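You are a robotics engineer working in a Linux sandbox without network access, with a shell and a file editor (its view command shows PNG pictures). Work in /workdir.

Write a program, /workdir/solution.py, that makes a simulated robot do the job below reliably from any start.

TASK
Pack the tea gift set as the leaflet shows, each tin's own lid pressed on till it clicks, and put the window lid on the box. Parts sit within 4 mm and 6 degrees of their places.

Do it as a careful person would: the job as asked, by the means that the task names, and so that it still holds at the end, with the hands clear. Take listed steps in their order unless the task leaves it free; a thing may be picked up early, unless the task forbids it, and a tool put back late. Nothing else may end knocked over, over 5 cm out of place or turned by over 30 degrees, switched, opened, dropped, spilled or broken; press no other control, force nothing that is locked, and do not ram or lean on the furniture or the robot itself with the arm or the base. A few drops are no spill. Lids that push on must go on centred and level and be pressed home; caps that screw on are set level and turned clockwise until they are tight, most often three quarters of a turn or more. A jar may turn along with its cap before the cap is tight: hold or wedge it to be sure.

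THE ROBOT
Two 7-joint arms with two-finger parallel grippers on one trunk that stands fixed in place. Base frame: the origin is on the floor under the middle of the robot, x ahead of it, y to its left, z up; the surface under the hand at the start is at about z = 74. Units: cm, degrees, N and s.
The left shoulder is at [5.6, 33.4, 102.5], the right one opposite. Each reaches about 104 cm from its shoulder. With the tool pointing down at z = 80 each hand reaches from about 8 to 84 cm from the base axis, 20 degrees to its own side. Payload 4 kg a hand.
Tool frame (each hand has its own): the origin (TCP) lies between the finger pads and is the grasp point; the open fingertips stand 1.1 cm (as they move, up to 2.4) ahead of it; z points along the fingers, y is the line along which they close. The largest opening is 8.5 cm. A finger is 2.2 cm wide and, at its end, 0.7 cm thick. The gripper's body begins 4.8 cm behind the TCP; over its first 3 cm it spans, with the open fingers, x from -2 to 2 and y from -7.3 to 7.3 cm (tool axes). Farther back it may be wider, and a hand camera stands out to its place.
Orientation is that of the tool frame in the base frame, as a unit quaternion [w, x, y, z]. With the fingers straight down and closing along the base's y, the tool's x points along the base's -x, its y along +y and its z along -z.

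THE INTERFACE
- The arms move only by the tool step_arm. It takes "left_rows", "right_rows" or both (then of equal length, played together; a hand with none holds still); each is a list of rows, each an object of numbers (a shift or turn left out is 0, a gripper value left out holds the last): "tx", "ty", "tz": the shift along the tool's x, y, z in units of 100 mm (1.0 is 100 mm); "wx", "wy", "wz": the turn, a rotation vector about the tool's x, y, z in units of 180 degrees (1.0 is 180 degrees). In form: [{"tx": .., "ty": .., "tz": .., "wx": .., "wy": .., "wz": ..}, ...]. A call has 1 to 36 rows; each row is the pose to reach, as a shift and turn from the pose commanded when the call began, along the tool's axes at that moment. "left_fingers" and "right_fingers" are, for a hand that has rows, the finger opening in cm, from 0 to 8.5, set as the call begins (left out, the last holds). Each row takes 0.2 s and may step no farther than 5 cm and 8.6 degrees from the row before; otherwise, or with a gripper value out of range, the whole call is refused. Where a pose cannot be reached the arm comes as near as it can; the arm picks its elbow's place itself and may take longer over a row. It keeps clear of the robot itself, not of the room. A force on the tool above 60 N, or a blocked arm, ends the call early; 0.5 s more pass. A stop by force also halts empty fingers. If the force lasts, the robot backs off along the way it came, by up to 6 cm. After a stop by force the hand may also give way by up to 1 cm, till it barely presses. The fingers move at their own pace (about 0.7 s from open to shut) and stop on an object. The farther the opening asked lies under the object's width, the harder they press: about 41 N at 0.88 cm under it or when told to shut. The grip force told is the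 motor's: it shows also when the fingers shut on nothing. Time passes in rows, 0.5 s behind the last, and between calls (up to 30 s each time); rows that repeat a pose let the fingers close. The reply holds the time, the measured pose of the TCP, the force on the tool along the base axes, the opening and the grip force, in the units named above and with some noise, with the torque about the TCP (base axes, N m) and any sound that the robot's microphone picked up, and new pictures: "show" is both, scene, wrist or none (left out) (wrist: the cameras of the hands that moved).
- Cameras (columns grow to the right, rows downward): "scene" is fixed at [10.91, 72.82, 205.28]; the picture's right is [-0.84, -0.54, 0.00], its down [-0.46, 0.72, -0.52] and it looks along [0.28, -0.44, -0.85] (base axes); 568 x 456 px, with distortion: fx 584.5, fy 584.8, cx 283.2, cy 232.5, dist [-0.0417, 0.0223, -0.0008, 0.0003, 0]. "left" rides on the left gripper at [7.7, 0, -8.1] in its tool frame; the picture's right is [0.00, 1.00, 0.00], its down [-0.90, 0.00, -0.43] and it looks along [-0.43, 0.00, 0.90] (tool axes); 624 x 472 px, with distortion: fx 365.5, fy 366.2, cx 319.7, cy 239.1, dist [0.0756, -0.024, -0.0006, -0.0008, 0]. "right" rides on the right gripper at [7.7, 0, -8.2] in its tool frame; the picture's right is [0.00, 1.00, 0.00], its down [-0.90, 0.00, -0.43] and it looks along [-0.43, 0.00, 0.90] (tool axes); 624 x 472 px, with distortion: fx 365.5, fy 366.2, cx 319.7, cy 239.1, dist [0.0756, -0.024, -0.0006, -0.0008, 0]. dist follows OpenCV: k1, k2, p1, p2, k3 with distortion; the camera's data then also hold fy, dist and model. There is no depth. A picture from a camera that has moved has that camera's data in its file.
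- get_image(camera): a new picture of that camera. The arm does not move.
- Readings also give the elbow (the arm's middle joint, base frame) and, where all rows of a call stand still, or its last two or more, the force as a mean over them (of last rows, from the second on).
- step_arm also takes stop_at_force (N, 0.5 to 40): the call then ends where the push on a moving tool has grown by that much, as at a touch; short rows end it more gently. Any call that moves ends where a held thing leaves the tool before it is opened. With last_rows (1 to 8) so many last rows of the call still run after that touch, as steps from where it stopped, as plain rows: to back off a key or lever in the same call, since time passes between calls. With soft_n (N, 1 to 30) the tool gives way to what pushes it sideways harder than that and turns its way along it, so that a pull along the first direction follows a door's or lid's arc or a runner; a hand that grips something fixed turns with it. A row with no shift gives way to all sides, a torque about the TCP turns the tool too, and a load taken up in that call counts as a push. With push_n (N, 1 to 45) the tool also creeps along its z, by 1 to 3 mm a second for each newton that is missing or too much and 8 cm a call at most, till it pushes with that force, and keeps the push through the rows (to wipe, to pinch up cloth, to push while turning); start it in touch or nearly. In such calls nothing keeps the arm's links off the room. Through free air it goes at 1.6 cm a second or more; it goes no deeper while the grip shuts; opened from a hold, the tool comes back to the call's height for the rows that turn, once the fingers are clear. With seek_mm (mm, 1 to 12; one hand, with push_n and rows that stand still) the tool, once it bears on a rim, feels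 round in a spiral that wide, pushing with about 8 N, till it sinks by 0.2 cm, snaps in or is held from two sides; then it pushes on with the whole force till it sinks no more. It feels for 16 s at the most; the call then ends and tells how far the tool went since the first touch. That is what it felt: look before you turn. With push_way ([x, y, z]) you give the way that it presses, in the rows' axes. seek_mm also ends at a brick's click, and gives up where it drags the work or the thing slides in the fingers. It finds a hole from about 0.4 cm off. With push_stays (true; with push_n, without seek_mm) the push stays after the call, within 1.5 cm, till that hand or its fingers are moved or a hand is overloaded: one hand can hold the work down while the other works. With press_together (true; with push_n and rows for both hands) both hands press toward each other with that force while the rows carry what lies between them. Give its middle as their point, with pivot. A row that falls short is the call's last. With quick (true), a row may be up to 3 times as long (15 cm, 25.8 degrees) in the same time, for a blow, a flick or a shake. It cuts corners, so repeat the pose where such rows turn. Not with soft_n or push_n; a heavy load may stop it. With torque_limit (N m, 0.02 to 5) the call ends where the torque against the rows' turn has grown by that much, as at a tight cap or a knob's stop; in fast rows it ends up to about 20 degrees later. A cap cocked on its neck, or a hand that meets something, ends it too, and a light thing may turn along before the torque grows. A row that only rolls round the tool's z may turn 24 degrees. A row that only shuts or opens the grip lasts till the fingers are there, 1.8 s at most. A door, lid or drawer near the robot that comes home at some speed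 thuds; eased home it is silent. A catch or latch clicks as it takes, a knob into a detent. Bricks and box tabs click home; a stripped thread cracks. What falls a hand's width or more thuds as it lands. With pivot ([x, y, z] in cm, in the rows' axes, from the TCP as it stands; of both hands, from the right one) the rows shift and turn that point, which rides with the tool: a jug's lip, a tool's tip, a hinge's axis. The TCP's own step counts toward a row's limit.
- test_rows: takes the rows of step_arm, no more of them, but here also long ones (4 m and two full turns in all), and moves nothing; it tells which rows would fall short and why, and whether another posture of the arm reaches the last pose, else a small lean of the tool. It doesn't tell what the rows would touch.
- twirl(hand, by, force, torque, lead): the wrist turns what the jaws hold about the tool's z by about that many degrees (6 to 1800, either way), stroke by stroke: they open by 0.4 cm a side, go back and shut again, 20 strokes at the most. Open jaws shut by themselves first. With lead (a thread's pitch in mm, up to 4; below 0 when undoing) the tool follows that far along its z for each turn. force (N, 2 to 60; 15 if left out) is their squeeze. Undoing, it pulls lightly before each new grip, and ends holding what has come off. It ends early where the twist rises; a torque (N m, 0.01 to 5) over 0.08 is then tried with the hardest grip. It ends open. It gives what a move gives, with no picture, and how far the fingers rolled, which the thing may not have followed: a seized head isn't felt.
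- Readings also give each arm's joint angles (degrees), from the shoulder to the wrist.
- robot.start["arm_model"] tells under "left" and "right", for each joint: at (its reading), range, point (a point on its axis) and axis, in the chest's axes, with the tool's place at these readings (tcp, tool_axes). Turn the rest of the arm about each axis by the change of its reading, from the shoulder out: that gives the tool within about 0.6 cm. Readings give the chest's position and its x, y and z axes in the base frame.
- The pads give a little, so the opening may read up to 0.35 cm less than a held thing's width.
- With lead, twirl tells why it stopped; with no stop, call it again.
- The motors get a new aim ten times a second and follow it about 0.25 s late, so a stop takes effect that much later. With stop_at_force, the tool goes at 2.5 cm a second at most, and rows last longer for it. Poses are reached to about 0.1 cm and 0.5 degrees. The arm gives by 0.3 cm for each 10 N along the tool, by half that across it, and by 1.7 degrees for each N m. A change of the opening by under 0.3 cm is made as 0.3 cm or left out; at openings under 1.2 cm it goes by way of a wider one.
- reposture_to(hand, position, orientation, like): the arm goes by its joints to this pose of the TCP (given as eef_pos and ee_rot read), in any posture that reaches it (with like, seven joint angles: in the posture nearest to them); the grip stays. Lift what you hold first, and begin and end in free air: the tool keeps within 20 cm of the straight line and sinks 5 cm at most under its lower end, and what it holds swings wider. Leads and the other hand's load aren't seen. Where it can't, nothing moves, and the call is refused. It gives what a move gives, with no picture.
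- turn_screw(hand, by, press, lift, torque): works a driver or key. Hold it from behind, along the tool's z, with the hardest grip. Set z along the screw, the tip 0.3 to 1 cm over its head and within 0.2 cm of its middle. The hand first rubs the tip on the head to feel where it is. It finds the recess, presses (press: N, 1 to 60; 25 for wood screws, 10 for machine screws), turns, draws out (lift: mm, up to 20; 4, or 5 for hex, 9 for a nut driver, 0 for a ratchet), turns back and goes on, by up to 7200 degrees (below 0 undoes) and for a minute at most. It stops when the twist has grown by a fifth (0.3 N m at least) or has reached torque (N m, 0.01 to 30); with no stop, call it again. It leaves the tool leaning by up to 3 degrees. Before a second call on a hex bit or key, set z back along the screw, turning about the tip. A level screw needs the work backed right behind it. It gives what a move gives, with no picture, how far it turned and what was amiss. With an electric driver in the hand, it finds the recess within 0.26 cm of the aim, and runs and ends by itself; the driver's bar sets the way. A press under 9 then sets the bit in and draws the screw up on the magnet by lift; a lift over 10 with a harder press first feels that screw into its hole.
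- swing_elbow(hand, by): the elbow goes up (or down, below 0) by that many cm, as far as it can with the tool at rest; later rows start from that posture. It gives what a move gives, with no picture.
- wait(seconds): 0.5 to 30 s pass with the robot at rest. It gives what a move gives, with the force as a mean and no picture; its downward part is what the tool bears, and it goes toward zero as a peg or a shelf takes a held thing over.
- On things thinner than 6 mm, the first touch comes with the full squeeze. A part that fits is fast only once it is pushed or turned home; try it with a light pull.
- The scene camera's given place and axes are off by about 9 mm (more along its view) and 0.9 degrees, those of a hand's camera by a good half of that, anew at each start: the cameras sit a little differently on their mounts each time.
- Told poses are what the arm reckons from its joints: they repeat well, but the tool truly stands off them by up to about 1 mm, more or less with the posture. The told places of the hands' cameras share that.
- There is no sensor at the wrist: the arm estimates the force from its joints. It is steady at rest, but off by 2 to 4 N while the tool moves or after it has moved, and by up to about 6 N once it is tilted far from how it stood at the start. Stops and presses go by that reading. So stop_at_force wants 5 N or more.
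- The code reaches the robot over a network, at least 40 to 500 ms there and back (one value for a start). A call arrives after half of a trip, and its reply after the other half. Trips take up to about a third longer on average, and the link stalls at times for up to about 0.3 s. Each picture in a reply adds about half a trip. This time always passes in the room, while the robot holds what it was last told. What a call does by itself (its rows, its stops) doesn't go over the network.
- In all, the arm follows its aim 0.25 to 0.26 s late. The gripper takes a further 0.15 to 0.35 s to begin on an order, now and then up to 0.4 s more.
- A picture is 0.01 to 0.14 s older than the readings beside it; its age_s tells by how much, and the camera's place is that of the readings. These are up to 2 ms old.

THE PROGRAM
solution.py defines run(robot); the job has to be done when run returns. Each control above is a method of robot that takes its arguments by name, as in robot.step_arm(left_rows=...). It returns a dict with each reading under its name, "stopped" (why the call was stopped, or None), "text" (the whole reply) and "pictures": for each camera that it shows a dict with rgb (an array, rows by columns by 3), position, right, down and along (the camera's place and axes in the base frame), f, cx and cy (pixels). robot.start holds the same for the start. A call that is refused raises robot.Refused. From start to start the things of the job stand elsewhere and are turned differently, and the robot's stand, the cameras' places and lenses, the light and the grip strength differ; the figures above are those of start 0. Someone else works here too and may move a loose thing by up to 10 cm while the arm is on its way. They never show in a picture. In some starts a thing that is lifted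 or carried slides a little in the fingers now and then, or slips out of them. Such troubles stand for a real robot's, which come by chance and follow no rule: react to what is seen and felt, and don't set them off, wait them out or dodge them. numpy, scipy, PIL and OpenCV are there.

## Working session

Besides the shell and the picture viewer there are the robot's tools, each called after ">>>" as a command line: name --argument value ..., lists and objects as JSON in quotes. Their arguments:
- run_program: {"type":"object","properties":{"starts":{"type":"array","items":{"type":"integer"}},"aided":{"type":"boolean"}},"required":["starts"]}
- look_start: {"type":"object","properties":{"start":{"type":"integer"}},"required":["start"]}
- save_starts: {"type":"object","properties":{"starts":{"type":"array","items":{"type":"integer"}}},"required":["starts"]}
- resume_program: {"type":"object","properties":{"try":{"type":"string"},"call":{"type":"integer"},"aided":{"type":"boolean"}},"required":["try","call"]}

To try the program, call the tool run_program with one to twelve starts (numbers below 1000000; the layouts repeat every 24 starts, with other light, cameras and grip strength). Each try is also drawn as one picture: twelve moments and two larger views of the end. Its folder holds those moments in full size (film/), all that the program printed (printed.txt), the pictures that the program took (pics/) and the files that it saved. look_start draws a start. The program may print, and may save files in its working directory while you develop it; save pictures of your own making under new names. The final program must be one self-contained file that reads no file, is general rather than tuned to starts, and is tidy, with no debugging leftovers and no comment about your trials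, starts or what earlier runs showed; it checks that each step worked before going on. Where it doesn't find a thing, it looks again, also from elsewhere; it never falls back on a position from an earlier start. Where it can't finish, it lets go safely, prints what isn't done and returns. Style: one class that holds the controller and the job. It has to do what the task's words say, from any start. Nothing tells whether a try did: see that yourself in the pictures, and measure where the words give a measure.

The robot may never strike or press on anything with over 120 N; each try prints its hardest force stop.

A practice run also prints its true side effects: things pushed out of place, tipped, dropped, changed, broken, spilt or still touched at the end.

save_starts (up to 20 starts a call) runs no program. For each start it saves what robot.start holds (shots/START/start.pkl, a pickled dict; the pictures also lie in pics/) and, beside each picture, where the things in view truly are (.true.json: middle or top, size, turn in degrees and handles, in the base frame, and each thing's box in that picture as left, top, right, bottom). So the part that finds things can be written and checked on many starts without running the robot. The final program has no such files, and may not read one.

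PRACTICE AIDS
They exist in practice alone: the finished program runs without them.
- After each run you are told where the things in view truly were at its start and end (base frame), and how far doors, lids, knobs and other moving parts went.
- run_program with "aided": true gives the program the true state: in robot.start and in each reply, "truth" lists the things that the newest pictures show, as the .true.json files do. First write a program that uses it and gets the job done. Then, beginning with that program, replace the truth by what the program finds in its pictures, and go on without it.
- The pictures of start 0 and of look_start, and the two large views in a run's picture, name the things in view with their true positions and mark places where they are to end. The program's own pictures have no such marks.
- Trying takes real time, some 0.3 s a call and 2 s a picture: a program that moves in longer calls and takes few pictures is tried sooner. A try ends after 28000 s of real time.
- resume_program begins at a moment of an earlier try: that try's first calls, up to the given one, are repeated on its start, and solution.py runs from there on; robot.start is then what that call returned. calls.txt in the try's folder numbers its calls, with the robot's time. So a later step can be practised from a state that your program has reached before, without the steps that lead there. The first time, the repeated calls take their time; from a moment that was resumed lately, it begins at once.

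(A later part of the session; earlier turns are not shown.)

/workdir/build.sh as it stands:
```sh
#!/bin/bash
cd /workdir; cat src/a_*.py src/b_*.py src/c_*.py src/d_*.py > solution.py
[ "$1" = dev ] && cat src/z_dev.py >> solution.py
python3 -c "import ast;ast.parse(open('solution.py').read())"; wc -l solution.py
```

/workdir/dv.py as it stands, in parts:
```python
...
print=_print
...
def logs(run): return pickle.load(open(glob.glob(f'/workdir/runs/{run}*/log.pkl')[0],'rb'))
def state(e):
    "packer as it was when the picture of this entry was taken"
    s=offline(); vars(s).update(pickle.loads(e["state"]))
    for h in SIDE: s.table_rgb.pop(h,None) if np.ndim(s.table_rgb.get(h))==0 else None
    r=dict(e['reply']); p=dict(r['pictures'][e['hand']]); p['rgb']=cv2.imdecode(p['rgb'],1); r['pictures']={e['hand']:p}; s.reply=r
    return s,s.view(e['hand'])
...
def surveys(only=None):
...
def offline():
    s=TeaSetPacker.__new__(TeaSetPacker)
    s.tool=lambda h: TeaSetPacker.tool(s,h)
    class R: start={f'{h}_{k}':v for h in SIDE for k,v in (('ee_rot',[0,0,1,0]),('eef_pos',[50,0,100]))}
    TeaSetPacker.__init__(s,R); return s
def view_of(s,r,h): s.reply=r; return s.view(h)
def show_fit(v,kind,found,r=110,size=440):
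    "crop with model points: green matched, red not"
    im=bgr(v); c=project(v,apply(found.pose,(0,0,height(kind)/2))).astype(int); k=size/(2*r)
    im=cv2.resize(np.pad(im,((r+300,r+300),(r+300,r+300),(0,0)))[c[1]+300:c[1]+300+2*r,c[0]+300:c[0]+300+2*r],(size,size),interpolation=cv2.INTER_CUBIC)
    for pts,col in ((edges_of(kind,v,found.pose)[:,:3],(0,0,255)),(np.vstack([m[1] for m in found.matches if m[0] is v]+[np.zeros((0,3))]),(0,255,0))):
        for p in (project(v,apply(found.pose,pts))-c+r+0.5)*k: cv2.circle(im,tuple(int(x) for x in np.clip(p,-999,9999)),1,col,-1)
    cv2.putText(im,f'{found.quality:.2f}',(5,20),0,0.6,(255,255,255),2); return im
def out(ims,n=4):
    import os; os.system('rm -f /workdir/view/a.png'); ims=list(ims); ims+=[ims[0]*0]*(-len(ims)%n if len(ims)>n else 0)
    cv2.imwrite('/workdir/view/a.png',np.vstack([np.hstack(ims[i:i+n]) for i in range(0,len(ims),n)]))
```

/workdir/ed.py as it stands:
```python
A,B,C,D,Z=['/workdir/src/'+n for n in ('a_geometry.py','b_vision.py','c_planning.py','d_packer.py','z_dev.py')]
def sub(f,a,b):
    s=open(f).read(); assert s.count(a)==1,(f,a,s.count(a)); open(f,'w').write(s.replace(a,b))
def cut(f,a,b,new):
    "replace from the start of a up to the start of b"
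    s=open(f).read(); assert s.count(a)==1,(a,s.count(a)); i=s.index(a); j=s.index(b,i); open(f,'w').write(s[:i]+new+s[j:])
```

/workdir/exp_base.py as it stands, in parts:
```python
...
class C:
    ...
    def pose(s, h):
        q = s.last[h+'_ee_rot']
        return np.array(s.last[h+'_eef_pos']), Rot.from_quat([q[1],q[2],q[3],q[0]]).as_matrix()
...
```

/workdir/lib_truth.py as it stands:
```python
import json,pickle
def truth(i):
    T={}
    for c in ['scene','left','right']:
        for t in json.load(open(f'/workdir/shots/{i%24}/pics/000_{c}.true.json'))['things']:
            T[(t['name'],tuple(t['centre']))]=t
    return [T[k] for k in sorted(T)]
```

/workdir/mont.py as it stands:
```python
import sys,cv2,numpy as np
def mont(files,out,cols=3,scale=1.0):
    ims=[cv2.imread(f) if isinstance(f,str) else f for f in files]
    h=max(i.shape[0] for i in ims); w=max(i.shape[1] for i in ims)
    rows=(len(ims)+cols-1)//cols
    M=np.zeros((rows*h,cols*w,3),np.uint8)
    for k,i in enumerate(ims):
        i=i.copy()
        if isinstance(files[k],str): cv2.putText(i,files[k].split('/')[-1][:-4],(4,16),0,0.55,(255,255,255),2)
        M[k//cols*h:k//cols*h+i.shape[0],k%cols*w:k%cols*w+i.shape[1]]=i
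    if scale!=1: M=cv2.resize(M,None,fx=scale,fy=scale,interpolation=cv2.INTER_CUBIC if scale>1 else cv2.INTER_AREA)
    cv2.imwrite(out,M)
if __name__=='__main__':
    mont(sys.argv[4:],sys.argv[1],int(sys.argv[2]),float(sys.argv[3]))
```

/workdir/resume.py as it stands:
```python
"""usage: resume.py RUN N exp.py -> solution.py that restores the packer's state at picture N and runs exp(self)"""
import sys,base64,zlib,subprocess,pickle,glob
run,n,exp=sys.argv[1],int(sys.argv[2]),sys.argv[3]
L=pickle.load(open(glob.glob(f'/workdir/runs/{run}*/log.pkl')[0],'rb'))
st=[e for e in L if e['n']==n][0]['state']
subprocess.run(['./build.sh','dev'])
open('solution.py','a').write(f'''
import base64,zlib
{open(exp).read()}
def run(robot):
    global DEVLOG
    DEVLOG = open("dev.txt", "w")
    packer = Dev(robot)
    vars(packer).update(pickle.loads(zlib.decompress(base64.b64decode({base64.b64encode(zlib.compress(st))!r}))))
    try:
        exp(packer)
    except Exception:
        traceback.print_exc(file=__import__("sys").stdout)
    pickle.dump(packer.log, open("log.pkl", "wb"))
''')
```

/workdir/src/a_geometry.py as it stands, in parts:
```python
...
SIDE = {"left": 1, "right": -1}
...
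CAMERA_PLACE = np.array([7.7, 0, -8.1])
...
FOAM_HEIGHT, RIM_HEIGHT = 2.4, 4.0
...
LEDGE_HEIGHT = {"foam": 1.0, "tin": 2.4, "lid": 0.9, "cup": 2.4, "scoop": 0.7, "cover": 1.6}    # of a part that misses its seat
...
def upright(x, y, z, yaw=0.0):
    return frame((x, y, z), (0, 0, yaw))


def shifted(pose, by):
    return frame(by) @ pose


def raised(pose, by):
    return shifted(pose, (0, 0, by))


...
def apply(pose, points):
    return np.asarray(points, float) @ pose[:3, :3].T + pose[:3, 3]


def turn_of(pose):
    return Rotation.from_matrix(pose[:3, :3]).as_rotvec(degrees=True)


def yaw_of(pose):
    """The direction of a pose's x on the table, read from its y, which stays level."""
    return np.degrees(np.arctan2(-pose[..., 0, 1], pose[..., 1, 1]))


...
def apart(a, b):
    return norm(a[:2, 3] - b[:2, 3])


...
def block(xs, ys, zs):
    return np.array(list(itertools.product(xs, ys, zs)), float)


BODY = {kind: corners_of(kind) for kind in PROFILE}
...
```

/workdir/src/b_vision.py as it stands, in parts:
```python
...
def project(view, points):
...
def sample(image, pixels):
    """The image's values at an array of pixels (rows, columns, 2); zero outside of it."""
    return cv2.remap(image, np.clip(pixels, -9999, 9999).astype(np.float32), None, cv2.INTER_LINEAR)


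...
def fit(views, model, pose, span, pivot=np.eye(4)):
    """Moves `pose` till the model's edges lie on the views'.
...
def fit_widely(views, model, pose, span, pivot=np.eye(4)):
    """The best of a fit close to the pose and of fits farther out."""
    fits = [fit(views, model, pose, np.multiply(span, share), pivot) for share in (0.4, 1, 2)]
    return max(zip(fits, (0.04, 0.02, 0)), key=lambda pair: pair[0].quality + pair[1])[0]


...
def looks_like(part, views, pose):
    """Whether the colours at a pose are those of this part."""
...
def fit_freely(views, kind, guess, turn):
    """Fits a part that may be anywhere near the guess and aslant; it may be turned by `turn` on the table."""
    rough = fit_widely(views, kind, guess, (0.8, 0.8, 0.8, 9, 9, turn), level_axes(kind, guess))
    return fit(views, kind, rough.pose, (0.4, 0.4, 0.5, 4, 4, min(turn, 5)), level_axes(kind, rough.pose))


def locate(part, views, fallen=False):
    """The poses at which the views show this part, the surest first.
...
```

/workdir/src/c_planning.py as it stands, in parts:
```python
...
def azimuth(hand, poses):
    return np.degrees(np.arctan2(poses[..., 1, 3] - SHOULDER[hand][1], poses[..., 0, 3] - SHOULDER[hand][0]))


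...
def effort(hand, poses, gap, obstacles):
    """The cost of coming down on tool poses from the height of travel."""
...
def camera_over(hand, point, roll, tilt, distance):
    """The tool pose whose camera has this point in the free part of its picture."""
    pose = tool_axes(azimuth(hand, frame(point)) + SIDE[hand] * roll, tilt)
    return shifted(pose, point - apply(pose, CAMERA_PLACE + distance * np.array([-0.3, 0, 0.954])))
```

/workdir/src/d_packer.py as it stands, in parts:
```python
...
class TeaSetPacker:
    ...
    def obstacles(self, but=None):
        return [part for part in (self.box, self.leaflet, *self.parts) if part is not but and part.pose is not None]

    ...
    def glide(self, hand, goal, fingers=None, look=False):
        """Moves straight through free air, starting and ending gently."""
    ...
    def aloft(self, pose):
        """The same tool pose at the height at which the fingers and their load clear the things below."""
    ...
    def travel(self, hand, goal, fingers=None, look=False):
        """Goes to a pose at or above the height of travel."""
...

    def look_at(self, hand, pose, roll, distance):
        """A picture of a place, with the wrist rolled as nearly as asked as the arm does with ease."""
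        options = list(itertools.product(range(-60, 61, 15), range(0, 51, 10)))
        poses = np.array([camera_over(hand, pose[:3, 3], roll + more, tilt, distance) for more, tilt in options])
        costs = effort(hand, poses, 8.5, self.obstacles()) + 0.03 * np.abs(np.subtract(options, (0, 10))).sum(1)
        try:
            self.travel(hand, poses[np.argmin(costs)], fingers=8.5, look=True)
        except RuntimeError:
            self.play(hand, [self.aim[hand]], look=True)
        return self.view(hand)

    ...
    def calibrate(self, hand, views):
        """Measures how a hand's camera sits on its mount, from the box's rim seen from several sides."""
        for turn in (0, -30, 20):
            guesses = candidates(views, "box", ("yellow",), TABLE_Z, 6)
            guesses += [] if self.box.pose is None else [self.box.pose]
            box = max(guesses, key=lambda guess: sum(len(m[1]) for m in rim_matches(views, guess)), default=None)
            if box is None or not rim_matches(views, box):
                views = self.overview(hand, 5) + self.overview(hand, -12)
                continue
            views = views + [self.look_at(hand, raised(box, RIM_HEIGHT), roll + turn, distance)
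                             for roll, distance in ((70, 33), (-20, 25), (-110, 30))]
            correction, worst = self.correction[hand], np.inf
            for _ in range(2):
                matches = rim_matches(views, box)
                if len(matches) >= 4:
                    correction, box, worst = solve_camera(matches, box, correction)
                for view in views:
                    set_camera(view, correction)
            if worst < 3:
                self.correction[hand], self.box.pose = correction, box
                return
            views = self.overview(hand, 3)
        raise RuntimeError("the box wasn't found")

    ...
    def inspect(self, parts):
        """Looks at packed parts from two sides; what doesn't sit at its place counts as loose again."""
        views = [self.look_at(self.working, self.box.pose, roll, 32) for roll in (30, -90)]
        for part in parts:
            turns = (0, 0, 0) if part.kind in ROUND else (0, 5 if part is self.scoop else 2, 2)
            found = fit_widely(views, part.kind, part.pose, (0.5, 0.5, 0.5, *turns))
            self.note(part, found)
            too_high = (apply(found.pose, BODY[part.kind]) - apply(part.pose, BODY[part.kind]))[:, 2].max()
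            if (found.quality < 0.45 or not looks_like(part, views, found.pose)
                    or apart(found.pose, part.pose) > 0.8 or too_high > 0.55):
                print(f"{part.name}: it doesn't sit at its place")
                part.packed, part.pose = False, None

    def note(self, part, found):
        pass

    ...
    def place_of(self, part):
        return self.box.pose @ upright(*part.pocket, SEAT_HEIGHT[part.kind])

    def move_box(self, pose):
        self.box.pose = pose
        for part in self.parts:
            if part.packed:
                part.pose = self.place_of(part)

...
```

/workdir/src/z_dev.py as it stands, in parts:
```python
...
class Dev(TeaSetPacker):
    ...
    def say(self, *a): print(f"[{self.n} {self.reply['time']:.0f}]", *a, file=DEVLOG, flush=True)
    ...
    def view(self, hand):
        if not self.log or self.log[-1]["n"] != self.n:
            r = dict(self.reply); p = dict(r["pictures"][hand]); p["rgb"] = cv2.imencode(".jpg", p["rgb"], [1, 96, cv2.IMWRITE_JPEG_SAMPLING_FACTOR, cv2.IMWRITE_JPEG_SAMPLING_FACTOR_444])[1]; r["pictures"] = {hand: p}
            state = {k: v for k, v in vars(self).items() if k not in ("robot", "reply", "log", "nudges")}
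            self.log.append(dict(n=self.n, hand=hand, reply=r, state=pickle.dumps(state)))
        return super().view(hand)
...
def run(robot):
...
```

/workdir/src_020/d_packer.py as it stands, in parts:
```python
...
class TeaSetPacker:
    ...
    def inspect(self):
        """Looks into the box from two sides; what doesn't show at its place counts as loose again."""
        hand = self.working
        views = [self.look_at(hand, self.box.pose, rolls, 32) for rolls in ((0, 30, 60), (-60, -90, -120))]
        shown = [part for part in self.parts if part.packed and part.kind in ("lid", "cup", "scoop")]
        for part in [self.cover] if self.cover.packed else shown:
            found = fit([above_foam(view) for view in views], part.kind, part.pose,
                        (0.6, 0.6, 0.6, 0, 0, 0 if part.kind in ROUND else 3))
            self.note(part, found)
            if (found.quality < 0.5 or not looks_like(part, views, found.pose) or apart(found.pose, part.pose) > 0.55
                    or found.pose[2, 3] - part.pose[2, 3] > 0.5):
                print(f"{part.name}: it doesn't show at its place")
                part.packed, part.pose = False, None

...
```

>>> resume_program --try "031_start137" --call 158 --aided true

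```text
start 137: the program ran to its end; ended at 751 s after 59 calls; force stops 0; side effects: none; picture: runs/032_start137/film.png
truly, at the start (base frame, cm): tea set box middle [56.2, -5.2, 76.0], turned -92.0 degrees; foam insert middle [73.6, 42.6, 75.2], turned 171.0 degrees; jasmine tea tin middle [78.1, -38.0, 76.6], turned -72.0 degrees; oolong tea tin middle [69.8, -2.5, 76.6], turned -85.0 degrees; rose tea tin middle [56.7, -32.3, 76.6], turned -9.0 degrees; smoked tea tin middle [72.3, 14.3, 76.6], turned -130.0 degrees; tasting cup middle [78.4, 26.7, 75.9], turned 81.0 degrees; tasting cup middle [34.0, -14.8, 75.9], turned 179.0 degrees; tasting cup middle [70.6, 5.3, 75.9], turned 63.0 degrees; bamboo scoop middle [71.5, -24.4, 74.9], turned -158.0 degrees; window lid middle [56.4, -48.6, 77.2], turned 20.0 degrees; jasmine tin lid middle [45.8, 27.5, 74.6], turned 99.0 degrees; oolong tin lid middle [69.2, -13.9, 74.6], turned -9.0 degrees; rose tin lid middle [59.2, 16.0, 74.6], turned 87.0 degrees; smoked tin lid middle [41.8, -6.0, 74.6], turned -132.0 degrees
truly, at the end (base frame, cm): tea set box middle [56.2, -5.3, 76.0], turned -92.0 degrees; foam insert middle [56.2, -5.3, 75.6], turned -92.0 degrees; jasmine tea tin middle [59.9, 4.4, 77.0], turned -56.0 degrees; oolong tea tin middle [59.6, -2.1, 77.0], turned -105.0 degrees; rose tea tin middle [59.3, -8.6, 77.0], turned -71.0 degrees; smoked tea tin middle [58.9, -15.2, 77.0], turned -125.0 degrees; tasting cup middle [78.4, 26.7, 75.9], turned 81.0 degrees; tasting cup middle [34.0, -14.8, 75.9], turned 179.0 degrees; tasting cup middle [70.6, 5.3, 75.9], turned 63.0 degrees; bamboo scoop middle [71.5, -24.4, 74.9], turned -158.0 degrees; window lid middle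 [56.4, -48.6, 77.2], turned 20.0 degrees; jasmine tin lid middle [45.8, 27.5, 74.6], turned 99.0 degrees; oolong tin lid middle [69.2, -13.9, 74.6], turned -9.0 degrees; rose tin lid middle [59.2, 16.0, 74.6], turned 85.0 degrees; smoked tin lid middle [41.8, -6.0, 74.6], turned -132.0 degrees
```

```bash
cd /workdir && cut -c1-190 runs/032_start137/dev.txt | sed 's/box \[.*tilt 0.0\/0//'
```

```text
[171 563] STOCK  missing [] lost ('smoked tin', array([ 52.99, -14.69,  81.65]), np.float64(162.2))
[171 563] TAKE smoked tin left tilt -52 lean [ 0. 40.  0.] from [ 52.99 -14.69  81.65] cost 8.0
[175 609]   note smoked tin q 0.81 [ 0.1  -0.16 -0.19] tilt 161.9
[178 617]   load q 0.61 moved [ 0.12 -0.01 -0.2 ] [-0.  0. -0.] | fit [ 0.26 -0.01 -0.06] tilt 161.9/160 | before [ 0.09 -0.02 -0.21] tilt 161.9/160 gap 4.93
[183 636]   SET DOWN smoked tin [39.06  2.14 77.67] heading 90 [-40.6, 96.3, -61.2, 122.2, 10.8, 2.5, 101.8]
[202 691] STOCK  missing [] lost ('smoked tin', array([39.25,  3.53, 74.  ]), np.float64(0.0))
[202 691] TAKE smoked tin right tilt 0 lean [0. 0. 0.] from [39.25  3.53 74.  ] cost 5.0
[203 726]   note smoked tin q 0.61 [-0.04  0.14  0.  ] tilt 0.0
[206 732]   load q 0.78 moved [-0.08  0.04 -0.15] [ 0. -0.  0.] | fit [-0.05  0.11 -0.15] tilt 0.0/0 | before [0.01 0.17 0.  ] tilt 0.0/0 gap 4.96
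[208 738]   load q 0.72 moved [-0.07  0.05  0.01] [-0. -0.  0.] | fit [-0.06  0.06 -0.16] tilt 0.4/0 | before [ 0.09  0.12 -0.01] tilt 0.4/0 gap 4.96
[208 738]   note smoked tin q 1.00  tilt 0.0
[208 738]   target box-true [0.04 0.18 0.  ] dyaw -0.0 tilt 0.0/0 | local [-0.02  0.01] | local-true [0.01 0.18 0.  ] dyaw -0.0 tilt 0.0/0
[210 744]     right at [ 59.09 -15.07  79.57] e [-0.02  0.06  0.35] F [-0.1, -0.6, -0.7] d): touch 
[210 744]   load q 0.59 moved [-0.04  0.03  0.05] [-0. -0. -0.] | fit [ 0.03  0.08 -0.1 ] tilt 0.2/0 | before [0.14 0.14 0.  ] tilt 0.2/0 gap 4.96
```

```bash
cd /workdir; grep -A1 "TAKE jasmine lid" runs/026_start138/dev.txt | cut -c1-100; cat > e2.py <<'E'
def exp(self):
    todo = {"jasmine lid": (0.3, 0.3), "rose lid": (0.2, -0.1), "scoop": None, "window lid": (0.3, 0.6), "cup 2": None}
    normal, measure, slide = dict(LEDGE_HEIGHT), self.measure_target, self.slide_scoop
    def measure_target(view):
        part = self.load.part; LEDGE_HEIGHT.update(normal)
        if part.name == "cup 2" and todo.pop("cup 2", 1) is None:
            self.move_box(shifted(self.box.pose, (3, -4, 0)))
        t = measure(view)
        if todo.get(part.name):
            LEDGE_HEIGHT[part.kind] = 99; self.say("SAB", part.name)
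            return shifted(t, (*todo.pop(part.name), 0))
        return t
    def slide_scoop(goal):
        if todo.pop("scoop", 1) is None:
            LEDGE_HEIGHT["scoop"] = 99; self.say("SAB scoop")
            goal = shifted(goal, -0.5 * self.box.pose[:3, 0]); self.glide(self.load.hand, self.aloft(goal)); return goal
        return slide(goal)
    self.measure_target, self.slide_scoop = measure_target, slide_scoop
    self.survey = lambda: None
    self.run()
E
sed -i 's/if k not in ("robot", "reply", "log", "nudges")}/if k not in ("robot", "reply", "log", "nudges", "rng") and not callable(v)}/' src/z_dev.py
```

```text
[81 248] TAKE jasmine lid left tilt 14 from [77.67 34.47 74.  ] cost 6.4
[84 255]   note jasmine lid q 0.98 [ 0.03 -0.01  0.  ] tilt 0.0
```

```bash
cd /workdir && python3 resume.py 026_start138 84 e2.py
```

```text
1489 solution.py
```

>>> resume_program --try "026_start138" --call 84 --aided true

```text
start 138: the program ran to its end; ended at 911 s after 239 calls; force stops 0; side effects: none; picture: runs/033_start138/film.png
truly, at the start (base frame, cm): tea set box middle [59.1, 7.4, 76.0], turned -90.0 degrees; foam insert middle [63.2, 51.6, 75.2], turned -4.0 degrees; jasmine tea tin middle [73.3, -0.5, 76.6], turned -137.0 degrees; oolong tea tin middle [66.2, 26.4, 76.6], turned 174.0 degrees; rose tea tin middle [72.4, -10.4, 76.6], turned -162.0 degrees; smoked tea tin middle [48.1, 33.0, 76.6], turned -5.0 degrees; tasting cup middle [38.9, 14.7, 75.9], turned 94.0 degrees; tasting cup middle [32.0, -16.0, 75.9], turned 77.0 degrees; tasting cup middle [75.0, 12.2, 75.9], turned -98.0 degrees; bamboo scoop middle [45.6, -0.6, 74.9], turned 83.0 degrees; window lid middle [64.3, -32.7, 77.2], turned -11.0 degrees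; jasmine tin lid middle [77.6, 34.5, 74.6], turned -61.0 degrees; oolong tin lid middle [53.2, -16.2, 74.6], turned -46.0 degrees; rose tin lid middle [58.1, 31.4, 74.6], turned -60.0 degrees; smoked tin lid middle [64.1, -12.0, 74.6], turned -6.0 degrees
truly, at the end (base frame, cm): tea set box middle [59.4, 7.3, 76.0], turned -90.0 degrees; foam insert middle [59.5, 7.3, 75.6], turned -90.0 degrees; jasmine tea tin middle [62.7, 17.1, 77.0], turned -143.0 degrees; oolong tea tin middle [62.7, 10.6, 77.0], turned -179.0 degrees; rose tea tin middle [62.8, 4.0, 77.0], turned -169.0 degrees; smoked tea tin middle [62.7, -2.5, 77.0], turned -24.0 degrees; tasting cup middle [56.2, 17.8, 76.3], turned 100.0 degrees; tasting cup middle [56.0, 12.0, 76.3], turned -122.0 degrees; bamboo scoop middle [56.0, -0.9, 77.4], turned 90.0 degrees; window lid middle [59.4, 7.4, 79.6], turned 90.0 degrees; jasmine tin lid middle [62.7, 17.1, 79.3], turned 4.0 degrees; oolong tin lid middle [62.7, 10.6, 79.3], turned -22.0 degrees; rose tin lid middle [62.8, 4.0, 79.3], turned -82.0 degrees; smoked tin lid middle [62.7, -2.5, 79.3], turned -24.0 degrees
jasmine lid: it didn't click
cup 2: the box isn't where it was
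window lid: it doesn't sit at its place
The set is packed and closed.
```

```bash
cd /workdir && grep -E "SAB|STOCK|SET DOWN|!!|TAKE|rests|snap" runs/033_start138/dev.txt | cut -c1-170 | sed 's/np.float64//; s/array//; s/lean.*from/from/'
```

```text
[84 255] TAKE jasmine lid left tilt 14 from [77.67 34.47 74.  ] cost 6.4
[90 269] SAB jasmine lid
!! jasmine lid: it didn't click
[122 337] STOCK box [0.1  0.07 0.  ] dyaw 0.1 tilt 0.0/0 missing [] lost ('jasmine lid', ([62.73, 17.43, 79.15]), (15.8))
[122 337] TAKE jasmine lid left tilt 16 from [62.73 17.43 79.15] cost 3.6
[131 379]   SET DOWN jasmine lid [38.92  5.89 76.38] heading 120 [34.3, 40.5, -7.4, 110.3, 10.1, 29.7, 11.1]
[131 379] TAKE jasmine lid left tilt 0 from [39.  6. 74.] cost 5.5
[147 409]     left at [62.73 17.11 82.23] e [ 0.11 -0.03  1.34] F [-5.8, 4.2, 21.4]  {'heard': 'snap'}
[147 409] TAKE oolong lid left tilt 7 from [ 53.31 -16.05  74.  ] cost 6.2
[164 443]     left at [62.82 10.46 82.2 ] e [ 0.16 -0.08  1.8 ] F [-7.9, 2.9, 27.7]  {'heard': 'snap'}
[164 443] TAKE rose lid left tilt 0 from [58.16 31.41 74.  ] cost 5.8
[171 460] SAB rose lid
[179 473]     left at [62.91  3.78 82.25] e [-0.06 -0.1   0.88] F [-6.5, 3.0, 13.5]  {'heard': 'snap'}
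[179 473] TAKE smoked lid right tilt 0 from [ 64.15 -11.9   74.  ] cost 6.0
[196 510]     right at [62.88 -2.5  82.23] e [0.09 0.03 1.32] F [-5.9, -5.7, 20.6]  {'heard': 'snap'}
[196 510] TAKE cup 1 left tilt 0 from [39.02 14.69 74.  ] cost 5.9
[207 539] TAKE cup 2 left tilt 14 from [75.07 12.22 74.  ] cost 6.3
!! cup 2: the box isn't where it was
[217 565]   SET DOWN cup 2 [47.8   9.35 79.1 ] heading 120 [11.9, 38.9, -17.7, 111.0, 9.0, 20.1, 27.3]
[236 617] STOCK box [0.14 0.09 0.  ] dyaw 0.1 tilt 0.0/0 missing [] lost ('cup 2', ([48.06,  9.11, 74.  ]), (0.0))
[236 617] TAKE cup 2 left tilt 0 from [48.06  9.11 74.  ] cost 5.4
[246 672] TAKE cup 3 right tilt 0 from [ 32.17 -15.85  74.  ] cost 5.5
[257 702] TAKE scoop right tilt 0 from [45.69 -0.56 74.  ] cost 7.6
[264 717] SAB scoop
[267 724]   scoop rests [([56.0, -0.9, 77.4], 6)]
[270 735] TAKE window lid right tilt 7 from [ 64.39 -32.57  74.  ] cost 10.3
[276 754] SAB window lid
!! window lid: it doesn't sit at its place
[300 822] STOCK box [0.09 0.09 0.  ] dyaw 0.0 tilt 0.0/0 missing [] lost ('window lid', ([59.52,  7.79, 77.24]), (3.3))
[300 822] TAKE window lid left tilt 3 from [59.52  7.79 77.24] cost 8.5
[308 872]   SET DOWN window lid [41.93  8.98 81.3 ] heading 90 [14.1, 38.6, -28.9, 106.7, 27.0, 41.6, 31.8]
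[308 872] TAKE window lid left tilt 0 from [42.  9. 74.] cost 9.5
!! The set is packed and closed.
```

```bash
cd /workdir; grep -A8 "SAB scoop" runs/033_start138/dev.txt | cut -c1-200; cat > /tmp/a.py <<'E'
import sys; sys.path.insert(0,'/workdir')
from dv import *
L=[e for e in logs('033_start138') if 267<e['n']<=270]; print([e['n'] for e in L])
V=[state(e)[1] for e in L]; s=state(L[-1])[0]; p=s.scoop
f=fit_widely(V,'scoop',p.pose,(0.5,0.5,0.5,0,5,2))
print((inv(p.pose)@f.pose)[:3,3],turn_of(inv(p.pose)@f.pose),f.quality,(apply(f.pose,BODY['scoop'])-apply(p.pose,BODY['scoop']))[:,2].max(), p.pose[:3,3])
out([show_fit(v,'scoop',f,60,600) for v in V])
E
python3 /tmp/a.py
```

```text
[264 717] SAB scoop
[266 722]     right at [56.04 -0.97 79.91] e [ 0.01 -0.04  0.88] F [-0.9, -0.9, 0.9] d): touch 
[266 722]   load q 0.87 moved [ 0.09 -0.05  0.01] [-0.  -3.7 -0. ] | fit [0.14 0.07 0.14] dyaw 0.0 tilt 4.4/4 | before [ 0.09 -0.02 -0.02] dyaw 0.0 tilt 0.3/4 gap 2.66
[267 724]   scoop rests [([56.0, -0.9, 77.4], 6)]
[270 735]   note cup 1 q 0.94 [ 0.17  0.03 -0.02] tilt 0.0
[270 735]   note cup 2 q 1.00 [0.02 0.06 0.  ] tilt 0.0
[270 735]   note cup 3 q 1.00 [ 0.03  0.14 -0.05] tilt 0.0
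[270 735]   note scoop q 0.92 [-0.08  0.    0.08] tilt 0.3
[270 735] TAKE window lid right tilt 7 lean [0. 0. 0.] from [ 64.39 -32.57  74.  ] cost 10.3
[269, 270]
[0.01 0.08 0.08] [-0.   -0.24  0.25] 0.915 0.1007723096762021 [56.17 -1.37 76.  ]
```

View /workdir/view/a.png

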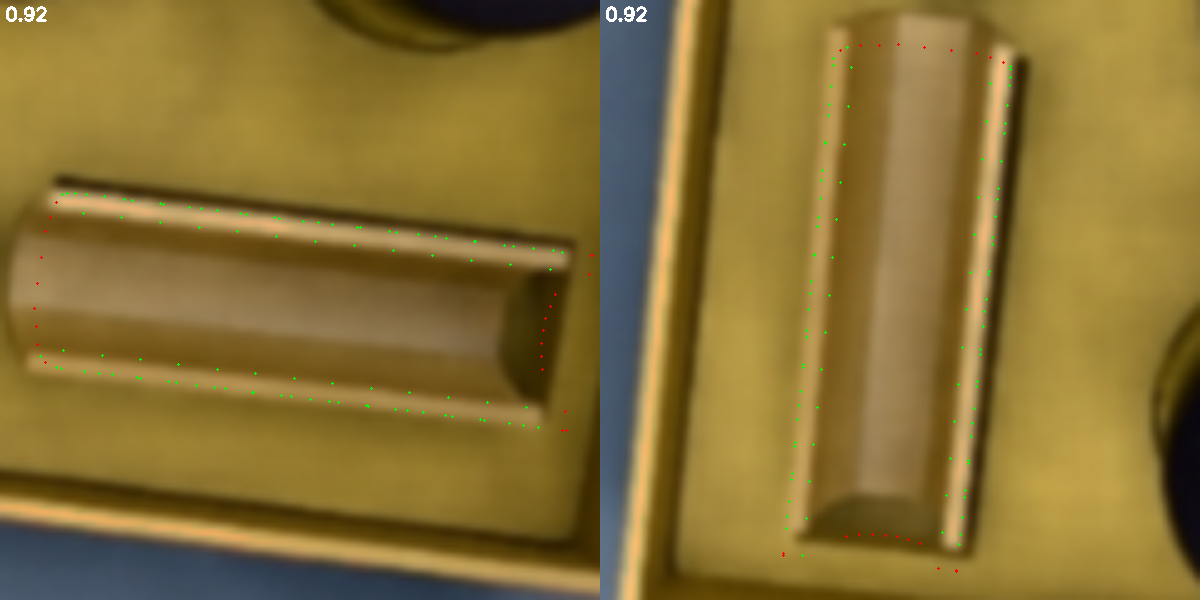

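```bash
cd /workdir && cat > /tmp/e.py <<'E'
import sys; sys.path.insert(0,'/workdir')
from ed import *
cut(D,"    def look_at(self, hand, pose, roll, distance):","        try:\n            self.travel(hand, poses[np.argmin(costs)], fingers=8.5",'''    def look_at(self, hand, pose, roll, tilt, distance):
        """A picture of a place, with the tool rolled and tilted as nearly as asked as the arm does with ease."""
        options = np.array(list(itertools.product(roll + np.arange(-60, 61, 15), range(0, 51, 10))))
        poses = np.array([camera_over(hand, pose[:3, 3], *option, distance) for option in options])
        costs = effort(hand, poses, 8.5, self.obstacles()) + abs(options - (roll, tilt)) @ (0.03, 0.05)
''')
sub(D,"roll + turn, distance)","roll + turn, 10, distance)")
sub(D,'''        views = [self.look_at(self.working, self.box.pose, roll, 32) for roll in (30, -90)]
''','''        hand = self.working
        across = SIDE[hand] * (yaw_of(self.box.pose) - azimuth(hand, self.box.pose)) % 180 - 90
        views = [self.look_at(hand, raised(self.box.pose, RIM_HEIGHT), across, tilt, 28) for tilt in (0, 50)]
''')
E
python3 /tmp/e.py; cat > /tmp/a.py <<'E'
import sys; sys.path.insert(0,'/workdir')
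from dv import *
from lib_truth import truth
for n in range(200,224,2):
    b=[t for t in truth(n) if t['name']=='tea set box'][0]; box=upright(*b['centre'][:2],74,b['yaw'])
    s=offline(); o=[]
    s.leaflet.pose=upright(82,0,74,-90)
    for h in SIDE:
        got=[]
        s.travel=lambda hand,p,**k: got.append(p); s.view=lambda h:None
        across = SIDE[h] * (yaw_of(box) - azimuth(h, box)) % 180 - 90
        for tilt in (0,50): s.look_at(h,raised(box,4),across,tilt,28)
        o+=[str(apply(inv(box),apply(p,CAMERA_PLACE)).round()) for p in got]
    print(n%24,b['yaw'],*o)
E
python3 /tmp/a.py; tail -3 runs/033_start138/calls.txt; sed -n '266,272p' runs/033_start138/calls.txt | tr '\n' ';'
```

```text
8 -101.0 [-0.  4. 32.] [ -0. -15.  28.] [-0. -1. 32.] [ -0. -15.  28.]
10 -88.0 [-0.  4. 32.] [ -0. -15.  28.] [-0.  4. 32.] [ -0. -15.  28.]
12 161.0 [-0.  8. 31.] [  0. -15.  28.] [ 0. -8. 31.] [-4. 15. 28.]
14 -90.0 [-0. -1. 32.] [ -0. -15.  28.] [-0.  4. 32.] [ -0. -15.  28.]
16 -81.0 [-0.  8. 31.] [ -0. -15.  28.] [-0.  8. 31.] [ -4. -15.  28.]
18 -90.0 [-0.  8. 31.] [ -0. -15.  28.] [-0. -1. 32.] [ -0. -15.  28.]
20 -167.0 [ 0.  8. 31.] [ -0. -15.  28.] [ 0. -8. 31.] [ 0. 15. 28.]
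22 -137.0 [-0.  8. 31.] [-11. -11.  28.] [-0.  8. 31.] [ -0. -15.  28.]
0 0.0 [ 0. -8. 31.] [ 0. 15. 28.] [ 0.  4. 32.] [ -0. -15.  28.]
2 101.0 [ 0. -8. 31.] [ 0. 15. 28.] [ 0. -8. 31.] [ 0. 15. 28.]
4 -89.0 [-0.  4. 32.] [ -0. -15.  28.] [-0.  4. 32.] [ -0. -15.  28.]
6 -90.0 [-0.  4. 32.] [ -0. -15.  28.] [-0.  4. 32.] [ -0. -15.  28.]
321 898.7 s step_arm
322 904.4 s step_arm
323 910.7 s step_arm
266 721.6 s step_arm;267 723.8 s step_arm;268 723.9 s get_image;269 725.4 s step_arm;270 730.4 s step_arm;271 735.0 s step_arm;272 741.3 s step_arm;
```

```bash
cd /workdir && cat > e1.py <<'E'
def exp(self):
    self.survey = lambda: None
    self.run()
E
python3 resume.py 033_start138 269 e1.py
```

```text
1491 solution.py
```

>>> resume_program --try "033_start138" --call 270 --aided true

```text
start 138: the program ran to its end; ended at 1182 s after 149 calls; force stops 0; side effects: none; picture: runs/034_start138/film.png
truly, at the start (base frame, cm): tea set box middle [59.1, 7.4, 76.0], turned -90.0 degrees; foam insert middle [63.2, 51.6, 75.2], turned -4.0 degrees; jasmine tea tin middle [73.3, -0.5, 76.6], turned -137.0 degrees; oolong tea tin middle [66.2, 26.4, 76.6], turned 174.0 degrees; rose tea tin middle [72.4, -10.4, 76.6], turned -162.0 degrees; smoked tea tin middle [48.1, 33.0, 76.6], turned -5.0 degrees; tasting cup middle [38.9, 14.7, 75.9], turned 94.0 degrees; tasting cup middle [32.0, -16.0, 75.9], turned 77.0 degrees; tasting cup middle [75.0, 12.2, 75.9], turned -98.0 degrees; bamboo scoop middle [45.6, -0.6, 74.9], turned 83.0 degrees; window lid middle [64.3, -32.7, 77.2], turned -11.0 degrees; jasmine tin lid middle [77.6, 34.5, 74.6], turned -61.0 degrees; oolong tin lid middle [53.2, -16.2, 74.6], turned -46.0 degrees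; rose tin lid middle [58.1, 31.4, 74.6], turned -60.0 degrees; smoked tin lid middle [64.1, -12.0, 74.6], turned -6.0 degrees
truly, at the end (base frame, cm): tea set box middle [59.9, 7.4, 76.0], turned -88.0 degrees; foam insert middle [60.0, 7.5, 75.6], turned -88.0 degrees; jasmine tea tin middle [63.0, 17.3, 77.0], turned -141.0 degrees; oolong tea tin middle [63.1, 10.8, 77.0], turned -178.0 degrees; rose tea tin middle [63.4, 4.2, 77.0], turned -167.0 degrees; smoked tea tin middle [63.5, -2.3, 77.0], turned -22.0 degrees; tasting cup middle [56.4, 17.8, 76.3], turned 101.0 degrees; tasting cup middle [56.6, 6.3, 76.3], turned 61.0 degrees; tasting cup middle [56.4, 12.0, 76.3], turned -121.0 degrees; bamboo scoop middle [56.8, -0.9, 77.4], turned 93.0 degrees; window lid middle [64.3, -32.7, 77.2], turned -11.0 degrees; jasmine tin lid middle [63.0, 17.3, 79.3], turned 6.0 degrees; oolong tin lid middle [63.1, 10.8, 79.3], turned -20.0 degrees; rose tin lid middle [63.4, 4.2, 79.3], turned -81.0 degrees; smoked tin lid middle [63.5, -2.3, 79.3], turned -23.0 degrees
scoop: it doesn't sit at its place
scoop: the fingers didn't get it well
scoop: no hand reaches it
scoop: no hand reaches it
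scoop: no hand reaches it
scoop: no hand reaches it
scoop: no hand reaches it
scoop: no hand reaches it
scoop: no hand reaches it
Stopped: the scoop couldn't be packed
Not packed: scoop, window lid
```

```bash
cd /workdir && grep -E "note|STOCK|SET DOWN|!!|TAKE|rests|snap" runs/034_start138/dev.txt | cut -c1-170 | sed 's/np.float64//; s/array//; s/lean.*from/from/'
```

```text
[271 735]   note cup 1 q 0.97 [0.16 0.01 0.01] tilt 0.0
[271 735]   note cup 2 q 1.00 [ 0.    0.06 -0.  ] tilt 0.0
[271 735]   note cup 3 q 1.00 [ 0.01  0.14 -0.  ] tilt 0.0
[271 735]   note scoop q 0.98 [-0.08  0.6   0.42] tilt 5.8
!! scoop: it doesn't sit at its place
[289 785] STOCK box [0.14 0.03 0.  ] dyaw 0.0 tilt 0.0/0 missing [] lost ('scoop', ([54.19, -2.06, 75.83]), (11.3))
[289 785] TAKE scoop right tilt -2 from [54.19 -2.06 75.83] cost 9.8
[291 803]   note scoop q 0.88 [-0.14  0.34  0.53] tilt 11.0
[295 812]   scoop rests [([56.8, -0.9, 77.4], 6)]
!! scoop: the fingers didn't get it well
[314 863] STOCK box [0.07 0.12 0.  ] dyaw -0.3 tilt 0.0/0 missing [] lost ('scoop', ([53.9 , 17.69, 76.28]), (2.5))
!! scoop: no hand reaches it
[331 918] STOCK box [0.08 0.09 0.  ] dyaw -0.3 tilt 0.0/0 missing [] lost ('scoop', ([54.06, 17.22, 76.21]), (4.0))
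!! scoop: no hand reaches it
[348 970] STOCK box [0.08 0.04 0.  ] dyaw -0.4 tilt 0.0/0 missing [] lost ('scoop', ([66.16, -1.72, 73.91]), (0.9))
!! scoop: no hand reaches it
[365 1018] STOCK box [0.06 0.06 0.  ] dyaw -0.4 tilt 0.0/0 missing [] lost ('scoop', ([58.03, -5.15, 74.65]), (7.2))
!! scoop: no hand reaches it
[382 1068] STOCK box [0.08 0.12 0.  ] dyaw -0.3 tilt 0.0/0 missing [] lost ('scoop', ([53.93, 17.74, 76.16]), (3.0))
!! scoop: no hand reaches it
[399 1119] STOCK box [0.09 0.08 0.  ] dyaw -0.3 tilt 0.0/0 missing [] lost ('scoop', ([54.46, 17.92, 74.66]), (5.8))
!! scoop: no hand reaches it
[416 1170] STOCK box [0.08 0.05 0.  ] dyaw -0.4 tilt 0.0/0 missing [] lost ('scoop', ([65.59, 17.01, 74.13]), (0.9))
!! scoop: no hand reaches it
!! Stopped: the scoop couldn't be packed
!! Not packed: scoop, window lid
```

```bash
cd /workdir; cat > /tmp/a.py <<'E'
import sys; sys.path.insert(0,'/workdir')
from dv import *
def hsv_at(V,pose):
    pts=apply(pose,block(np.linspace(-3,3,9),(-0.6,-0.3,0,0.3,0.6),(0.6,)))[None]
    H=np.vstack([sample(v.hsv,project(v,pts))[sample(v.clear,project(v,pts))>0.99] for v in V])
    return np.percentile(H[:,0],(15,50,85)).round(), np.median(H[:,1:],0)
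for n in (289,314,331,348,365,382):
    L=[e for e in logs('034_start138') if e['n']<=n][-8:]
    V=[state(e)[1] for e in L]; s=state(L[-1])[0]
    f=fit_freely(V,'scoop',raised(s.place_of(s.scoop),0.4),5)
    print(n,'true',f.pose[:3,3],f'{f.quality:.2f}',*hsv_at(V,f.pose))
    for p in locate(s.scoop,V,True)[:2]: print('   ',p[:3,3],f"{fit(V,'scoop',p,(0.01,0.01,0,0,0,0)).quality:.2f}",*hsv_at(V,p))
for name,S,T in surveys([128,235,221,227,121,130,104,108,117,119,125]):
    s=offline(); V=[view_of(s,r,h) for h in S for r in S[h][:4]]
    t=[t for t in T if 'scoop' in t['name']][0]; print(name,*hsv_at(V,upright(*t['centre'][:2],74,t['yaw'])))
E
timeout 550 python3 /tmp/a.py
```

```text
289 true [56.54 -1.11 75.97] 0.91 [37. 38. 39.] [0.52 0.53]
    [54.2  -2.06 75.83] 0.90 [44. 45. 45.] [0.66 0.57]
    [56.35 -5.18 74.62] 0.88 [41. 44. 45.] [0.66 0.62]
314 true [54.56 -2.3  76.22] 0.82 [43. 44. 44.] [0.66 0.62]
    [53.97 17.74 76.18] 0.64 [44. 45. 51.] [0.65 0.59]
331 true [56.99 -1.31 76.43] 0.88 [37. 38. 39.] [0.53 0.56]
    [54.06 17.22 76.21] 0.62 [44. 45. 61.] [0.65 0.6 ]
    [53.52 17.73 75.08] 0.61 [39. 44. 49.] [0.64 0.61]
348 true [56.98 -1.26 76.45] 0.79 [37. 38. 39.] [0.52 0.52]
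    [66.13 -1.75 74.  ] 0.98 [44. 45. 46.] [0.79 0.38]
    [65.57 17.03 74.  ] 0.97 [ 44.  46. 117.] [0.75 0.41]
365 true [57.09 -1.37 76.21] 0.80 [37. 38. 39.] [0.52 0.54]
    [58.01 -5.15 74.65] 0.84 [41. 44. 45.] [0.66 0.6 ]
    [53.17 17.64 74.  ] 0.64 [ 37.  45. 348.] [0.69 0.5 ]
382 true [56.95 -1.22 76.38] 0.82 [37. 38. 39.] [0.53 0.57]
    [53.82 17.13 77.  ] 0.55 [44. 45. 46.] [0.67 0.57]
    [47.74 65.68 77.83] 0.52 [63. 73. 74.] [0.06 0.53]
027_start130 [38. 39. 41.] [0.52 0.5 ]
026_start128 [ 41.  46. 212.] [0.39 0.4 ]
025_start235 [ 39.  42. 212.] [0.39 0.42]
025_start227 [ 39.  40. 214.] [0.44 0.36]
025_start221 [ 38.  39. 116.] [0.46 0.57]
025_start121 [38. 40. 41.] [0.45 0.5 ]
022_start125 [37. 38. 39.] [0.48 0.6 ]
022_start119 [38. 39. 40.] [0.49 0.54]
022_start117 [39. 40. 41.] [0.53 0.54]
021_start108 [37. 39. 39.] [0.51 0.53]
021_start104 [38. 39. 41.] [0.52 0.54]
```

```bash
cd /workdir && cat > /tmp/e.py <<'E'
import sys; sys.path.insert(0,'/workdir')
from ed import *
cut(D,"            if (found.quality < 0.45 or not looks_like(part, views, found.pose)","    def note(self",'''            seen = found.quality > 0.45 and looks_like(part, views, found.pose)
            if not seen or apart(found.pose, part.pose) > 0.7 or too_high > 0.45:
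                print(f"{part.name}: it doesn't sit at its place")
                part.packed, part.pose = False, found.pose if seen else None

''')
E
python3 /tmp/e.py; python3 resume.py 033_start138 269 e1.py
```

```text
1491 solution.py
```

>>> resume_program --try "033_start138" --call 270 --aided true

```text
start 138: the program ran to its end; ended at 847 s after 43 calls; force stops 0; side effects: none; picture: runs/035_start138/film.png
truly, at the start (base frame, cm): tea set box middle [59.1, 7.4, 76.0], turned -90.0 degrees; foam insert middle [63.2, 51.6, 75.2], turned -4.0 degrees; jasmine tea tin middle [73.3, -0.5, 76.6], turned -137.0 degrees; oolong tea tin middle [66.2, 26.4, 76.6], turned 174.0 degrees; rose tea tin middle [72.4, -10.4, 76.6], turned -162.0 degrees; smoked tea tin middle [48.1, 33.0, 76.6], turned -5.0 degrees; tasting cup middle [38.9, 14.7, 75.9], turned 94.0 degrees; tasting cup middle [32.0, -16.0, 75.9], turned 77.0 degrees; tasting cup middle [75.0, 12.2, 75.9], turned -98.0 degrees; bamboo scoop middle [45.6, -0.6, 74.9], turned 83.0 degrees; window lid middle [64.3, -32.7, 77.2], turned -11.0 degrees; jasmine tin lid middle [77.6, 34.5, 74.6], turned -61.0 degrees; oolong tin lid middle [53.2, -16.2, 74.6], turned -46.0 degrees; rose tin lid middle [58.1, 31.4, 74.6], turned -60.0 degrees; smoked tin lid middle [64.1, -12.0, 74.6], turned -6.0 degrees
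truly, at the end (base frame, cm): tea set box middle [59.4, 7.3, 76.0], turned -90.0 degrees; foam insert middle [59.4, 7.3, 75.6], turned -90.0 degrees; jasmine tea tin middle [62.7, 17.1, 77.0], turned -143.0 degrees; oolong tea tin middle [62.7, 10.6, 77.0], turned -179.0 degrees; rose tea tin middle [62.8, 4.0, 77.0], turned -169.0 degrees; smoked tea tin middle [62.7, -2.5, 77.0], turned -24.0 degrees; tasting cup middle [56.1, 17.7, 76.3], turned 100.0 degrees; tasting cup middle [56.0, 6.3, 76.3], turned 60.0 degrees; tasting cup middle [56.0, 12.0, 76.3], turned -122.0 degrees; bamboo scoop middle [56.1, -1.6, 76.9], turned 90.0 degrees; window lid middle [59.4, 7.3, 79.6], turned 90.0 degrees; jasmine tin lid middle [62.7, 17.1, 79.3], turned 4.0 degrees; oolong tin lid middle [62.7, 10.6, 79.3], turned -22.0 degrees; rose tin lid middle [62.8, 4.0, 79.3], turned -82.0 degrees; smoked tin lid middle [62.7, -2.5, 79.3], turned -24.0 degrees
scoop: it doesn't sit at its place
The set is packed and closed.
```

```bash
cd /workdir && grep -E "note|STOCK|SET DOWN|!!|TAKE|rests|snap" runs/035_start138/dev.txt | cut -c1-170 | sed 's/np.float64//; s/array//; s/lean.*from/from/'
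```

```text
[271 735]   note cup 1 q 0.97 [0.15 0.02 0.01] tilt 0.0
[271 735]   note cup 2 q 1.00 [-0.    0.07 -0.  ] tilt 0.0
[271 735]   note cup 3 q 1.00 [-0.    0.15 -0.01] tilt 0.0
[271 735]   note scoop q 0.98 [-0.08  0.62  0.42] tilt 5.9
!! scoop: it doesn't sit at its place
[271 735] TAKE scoop left tilt 1 from [56.09 -0.75 76.42] cost 6.1
[273 746]   note scoop q 0.99 [-0.03 -0.09  0.06] tilt 5.9
[280 765]   scoop rests [([44.9, 8.9, 74.9], 0)]
[280 765]   SET DOWN scoop [44.81  9.08 77.56] heading 120 [23.7, 39.1, -7.8, 110.5, 3.7, 24.6, 27.0]
[280 765] TAKE scoop left tilt 0 from [45.  9. 74.] cost 7.5
[282 768]   note scoop q 1.00 [-0.04 -0.08  0.  ] tilt 0.0
[287 780]   note scoop q 1.00  tilt 0.0
[292 790]   scoop rests [([56.1, -1.6, 76.9], 0)]
[295 801]   note cup 1 q 0.98 [ 0.15  0.09 -0.06] tilt 0.0
[295 801]   note cup 2 q 1.00 [-0.    0.11 -0.06] tilt 0.0
[295 801]   note cup 3 q 1.00 [ 0.01  0.17 -0.08] tilt 0.0
[295 801]   note scoop q 0.86 [-0.02  0.01 -0.09] tilt 0.1
[295 801] TAKE window lid right tilt 7 from [ 64.39 -32.57  74.  ] cost 10.3
[298 812]   note window lid q 0.97 [-0.06 -0.07  0.  ] tilt 0.0
[309 841]   note window lid q 0.90 [-0.02  0.    0.09] tilt 0.2
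!! The set is packed and closed.
```

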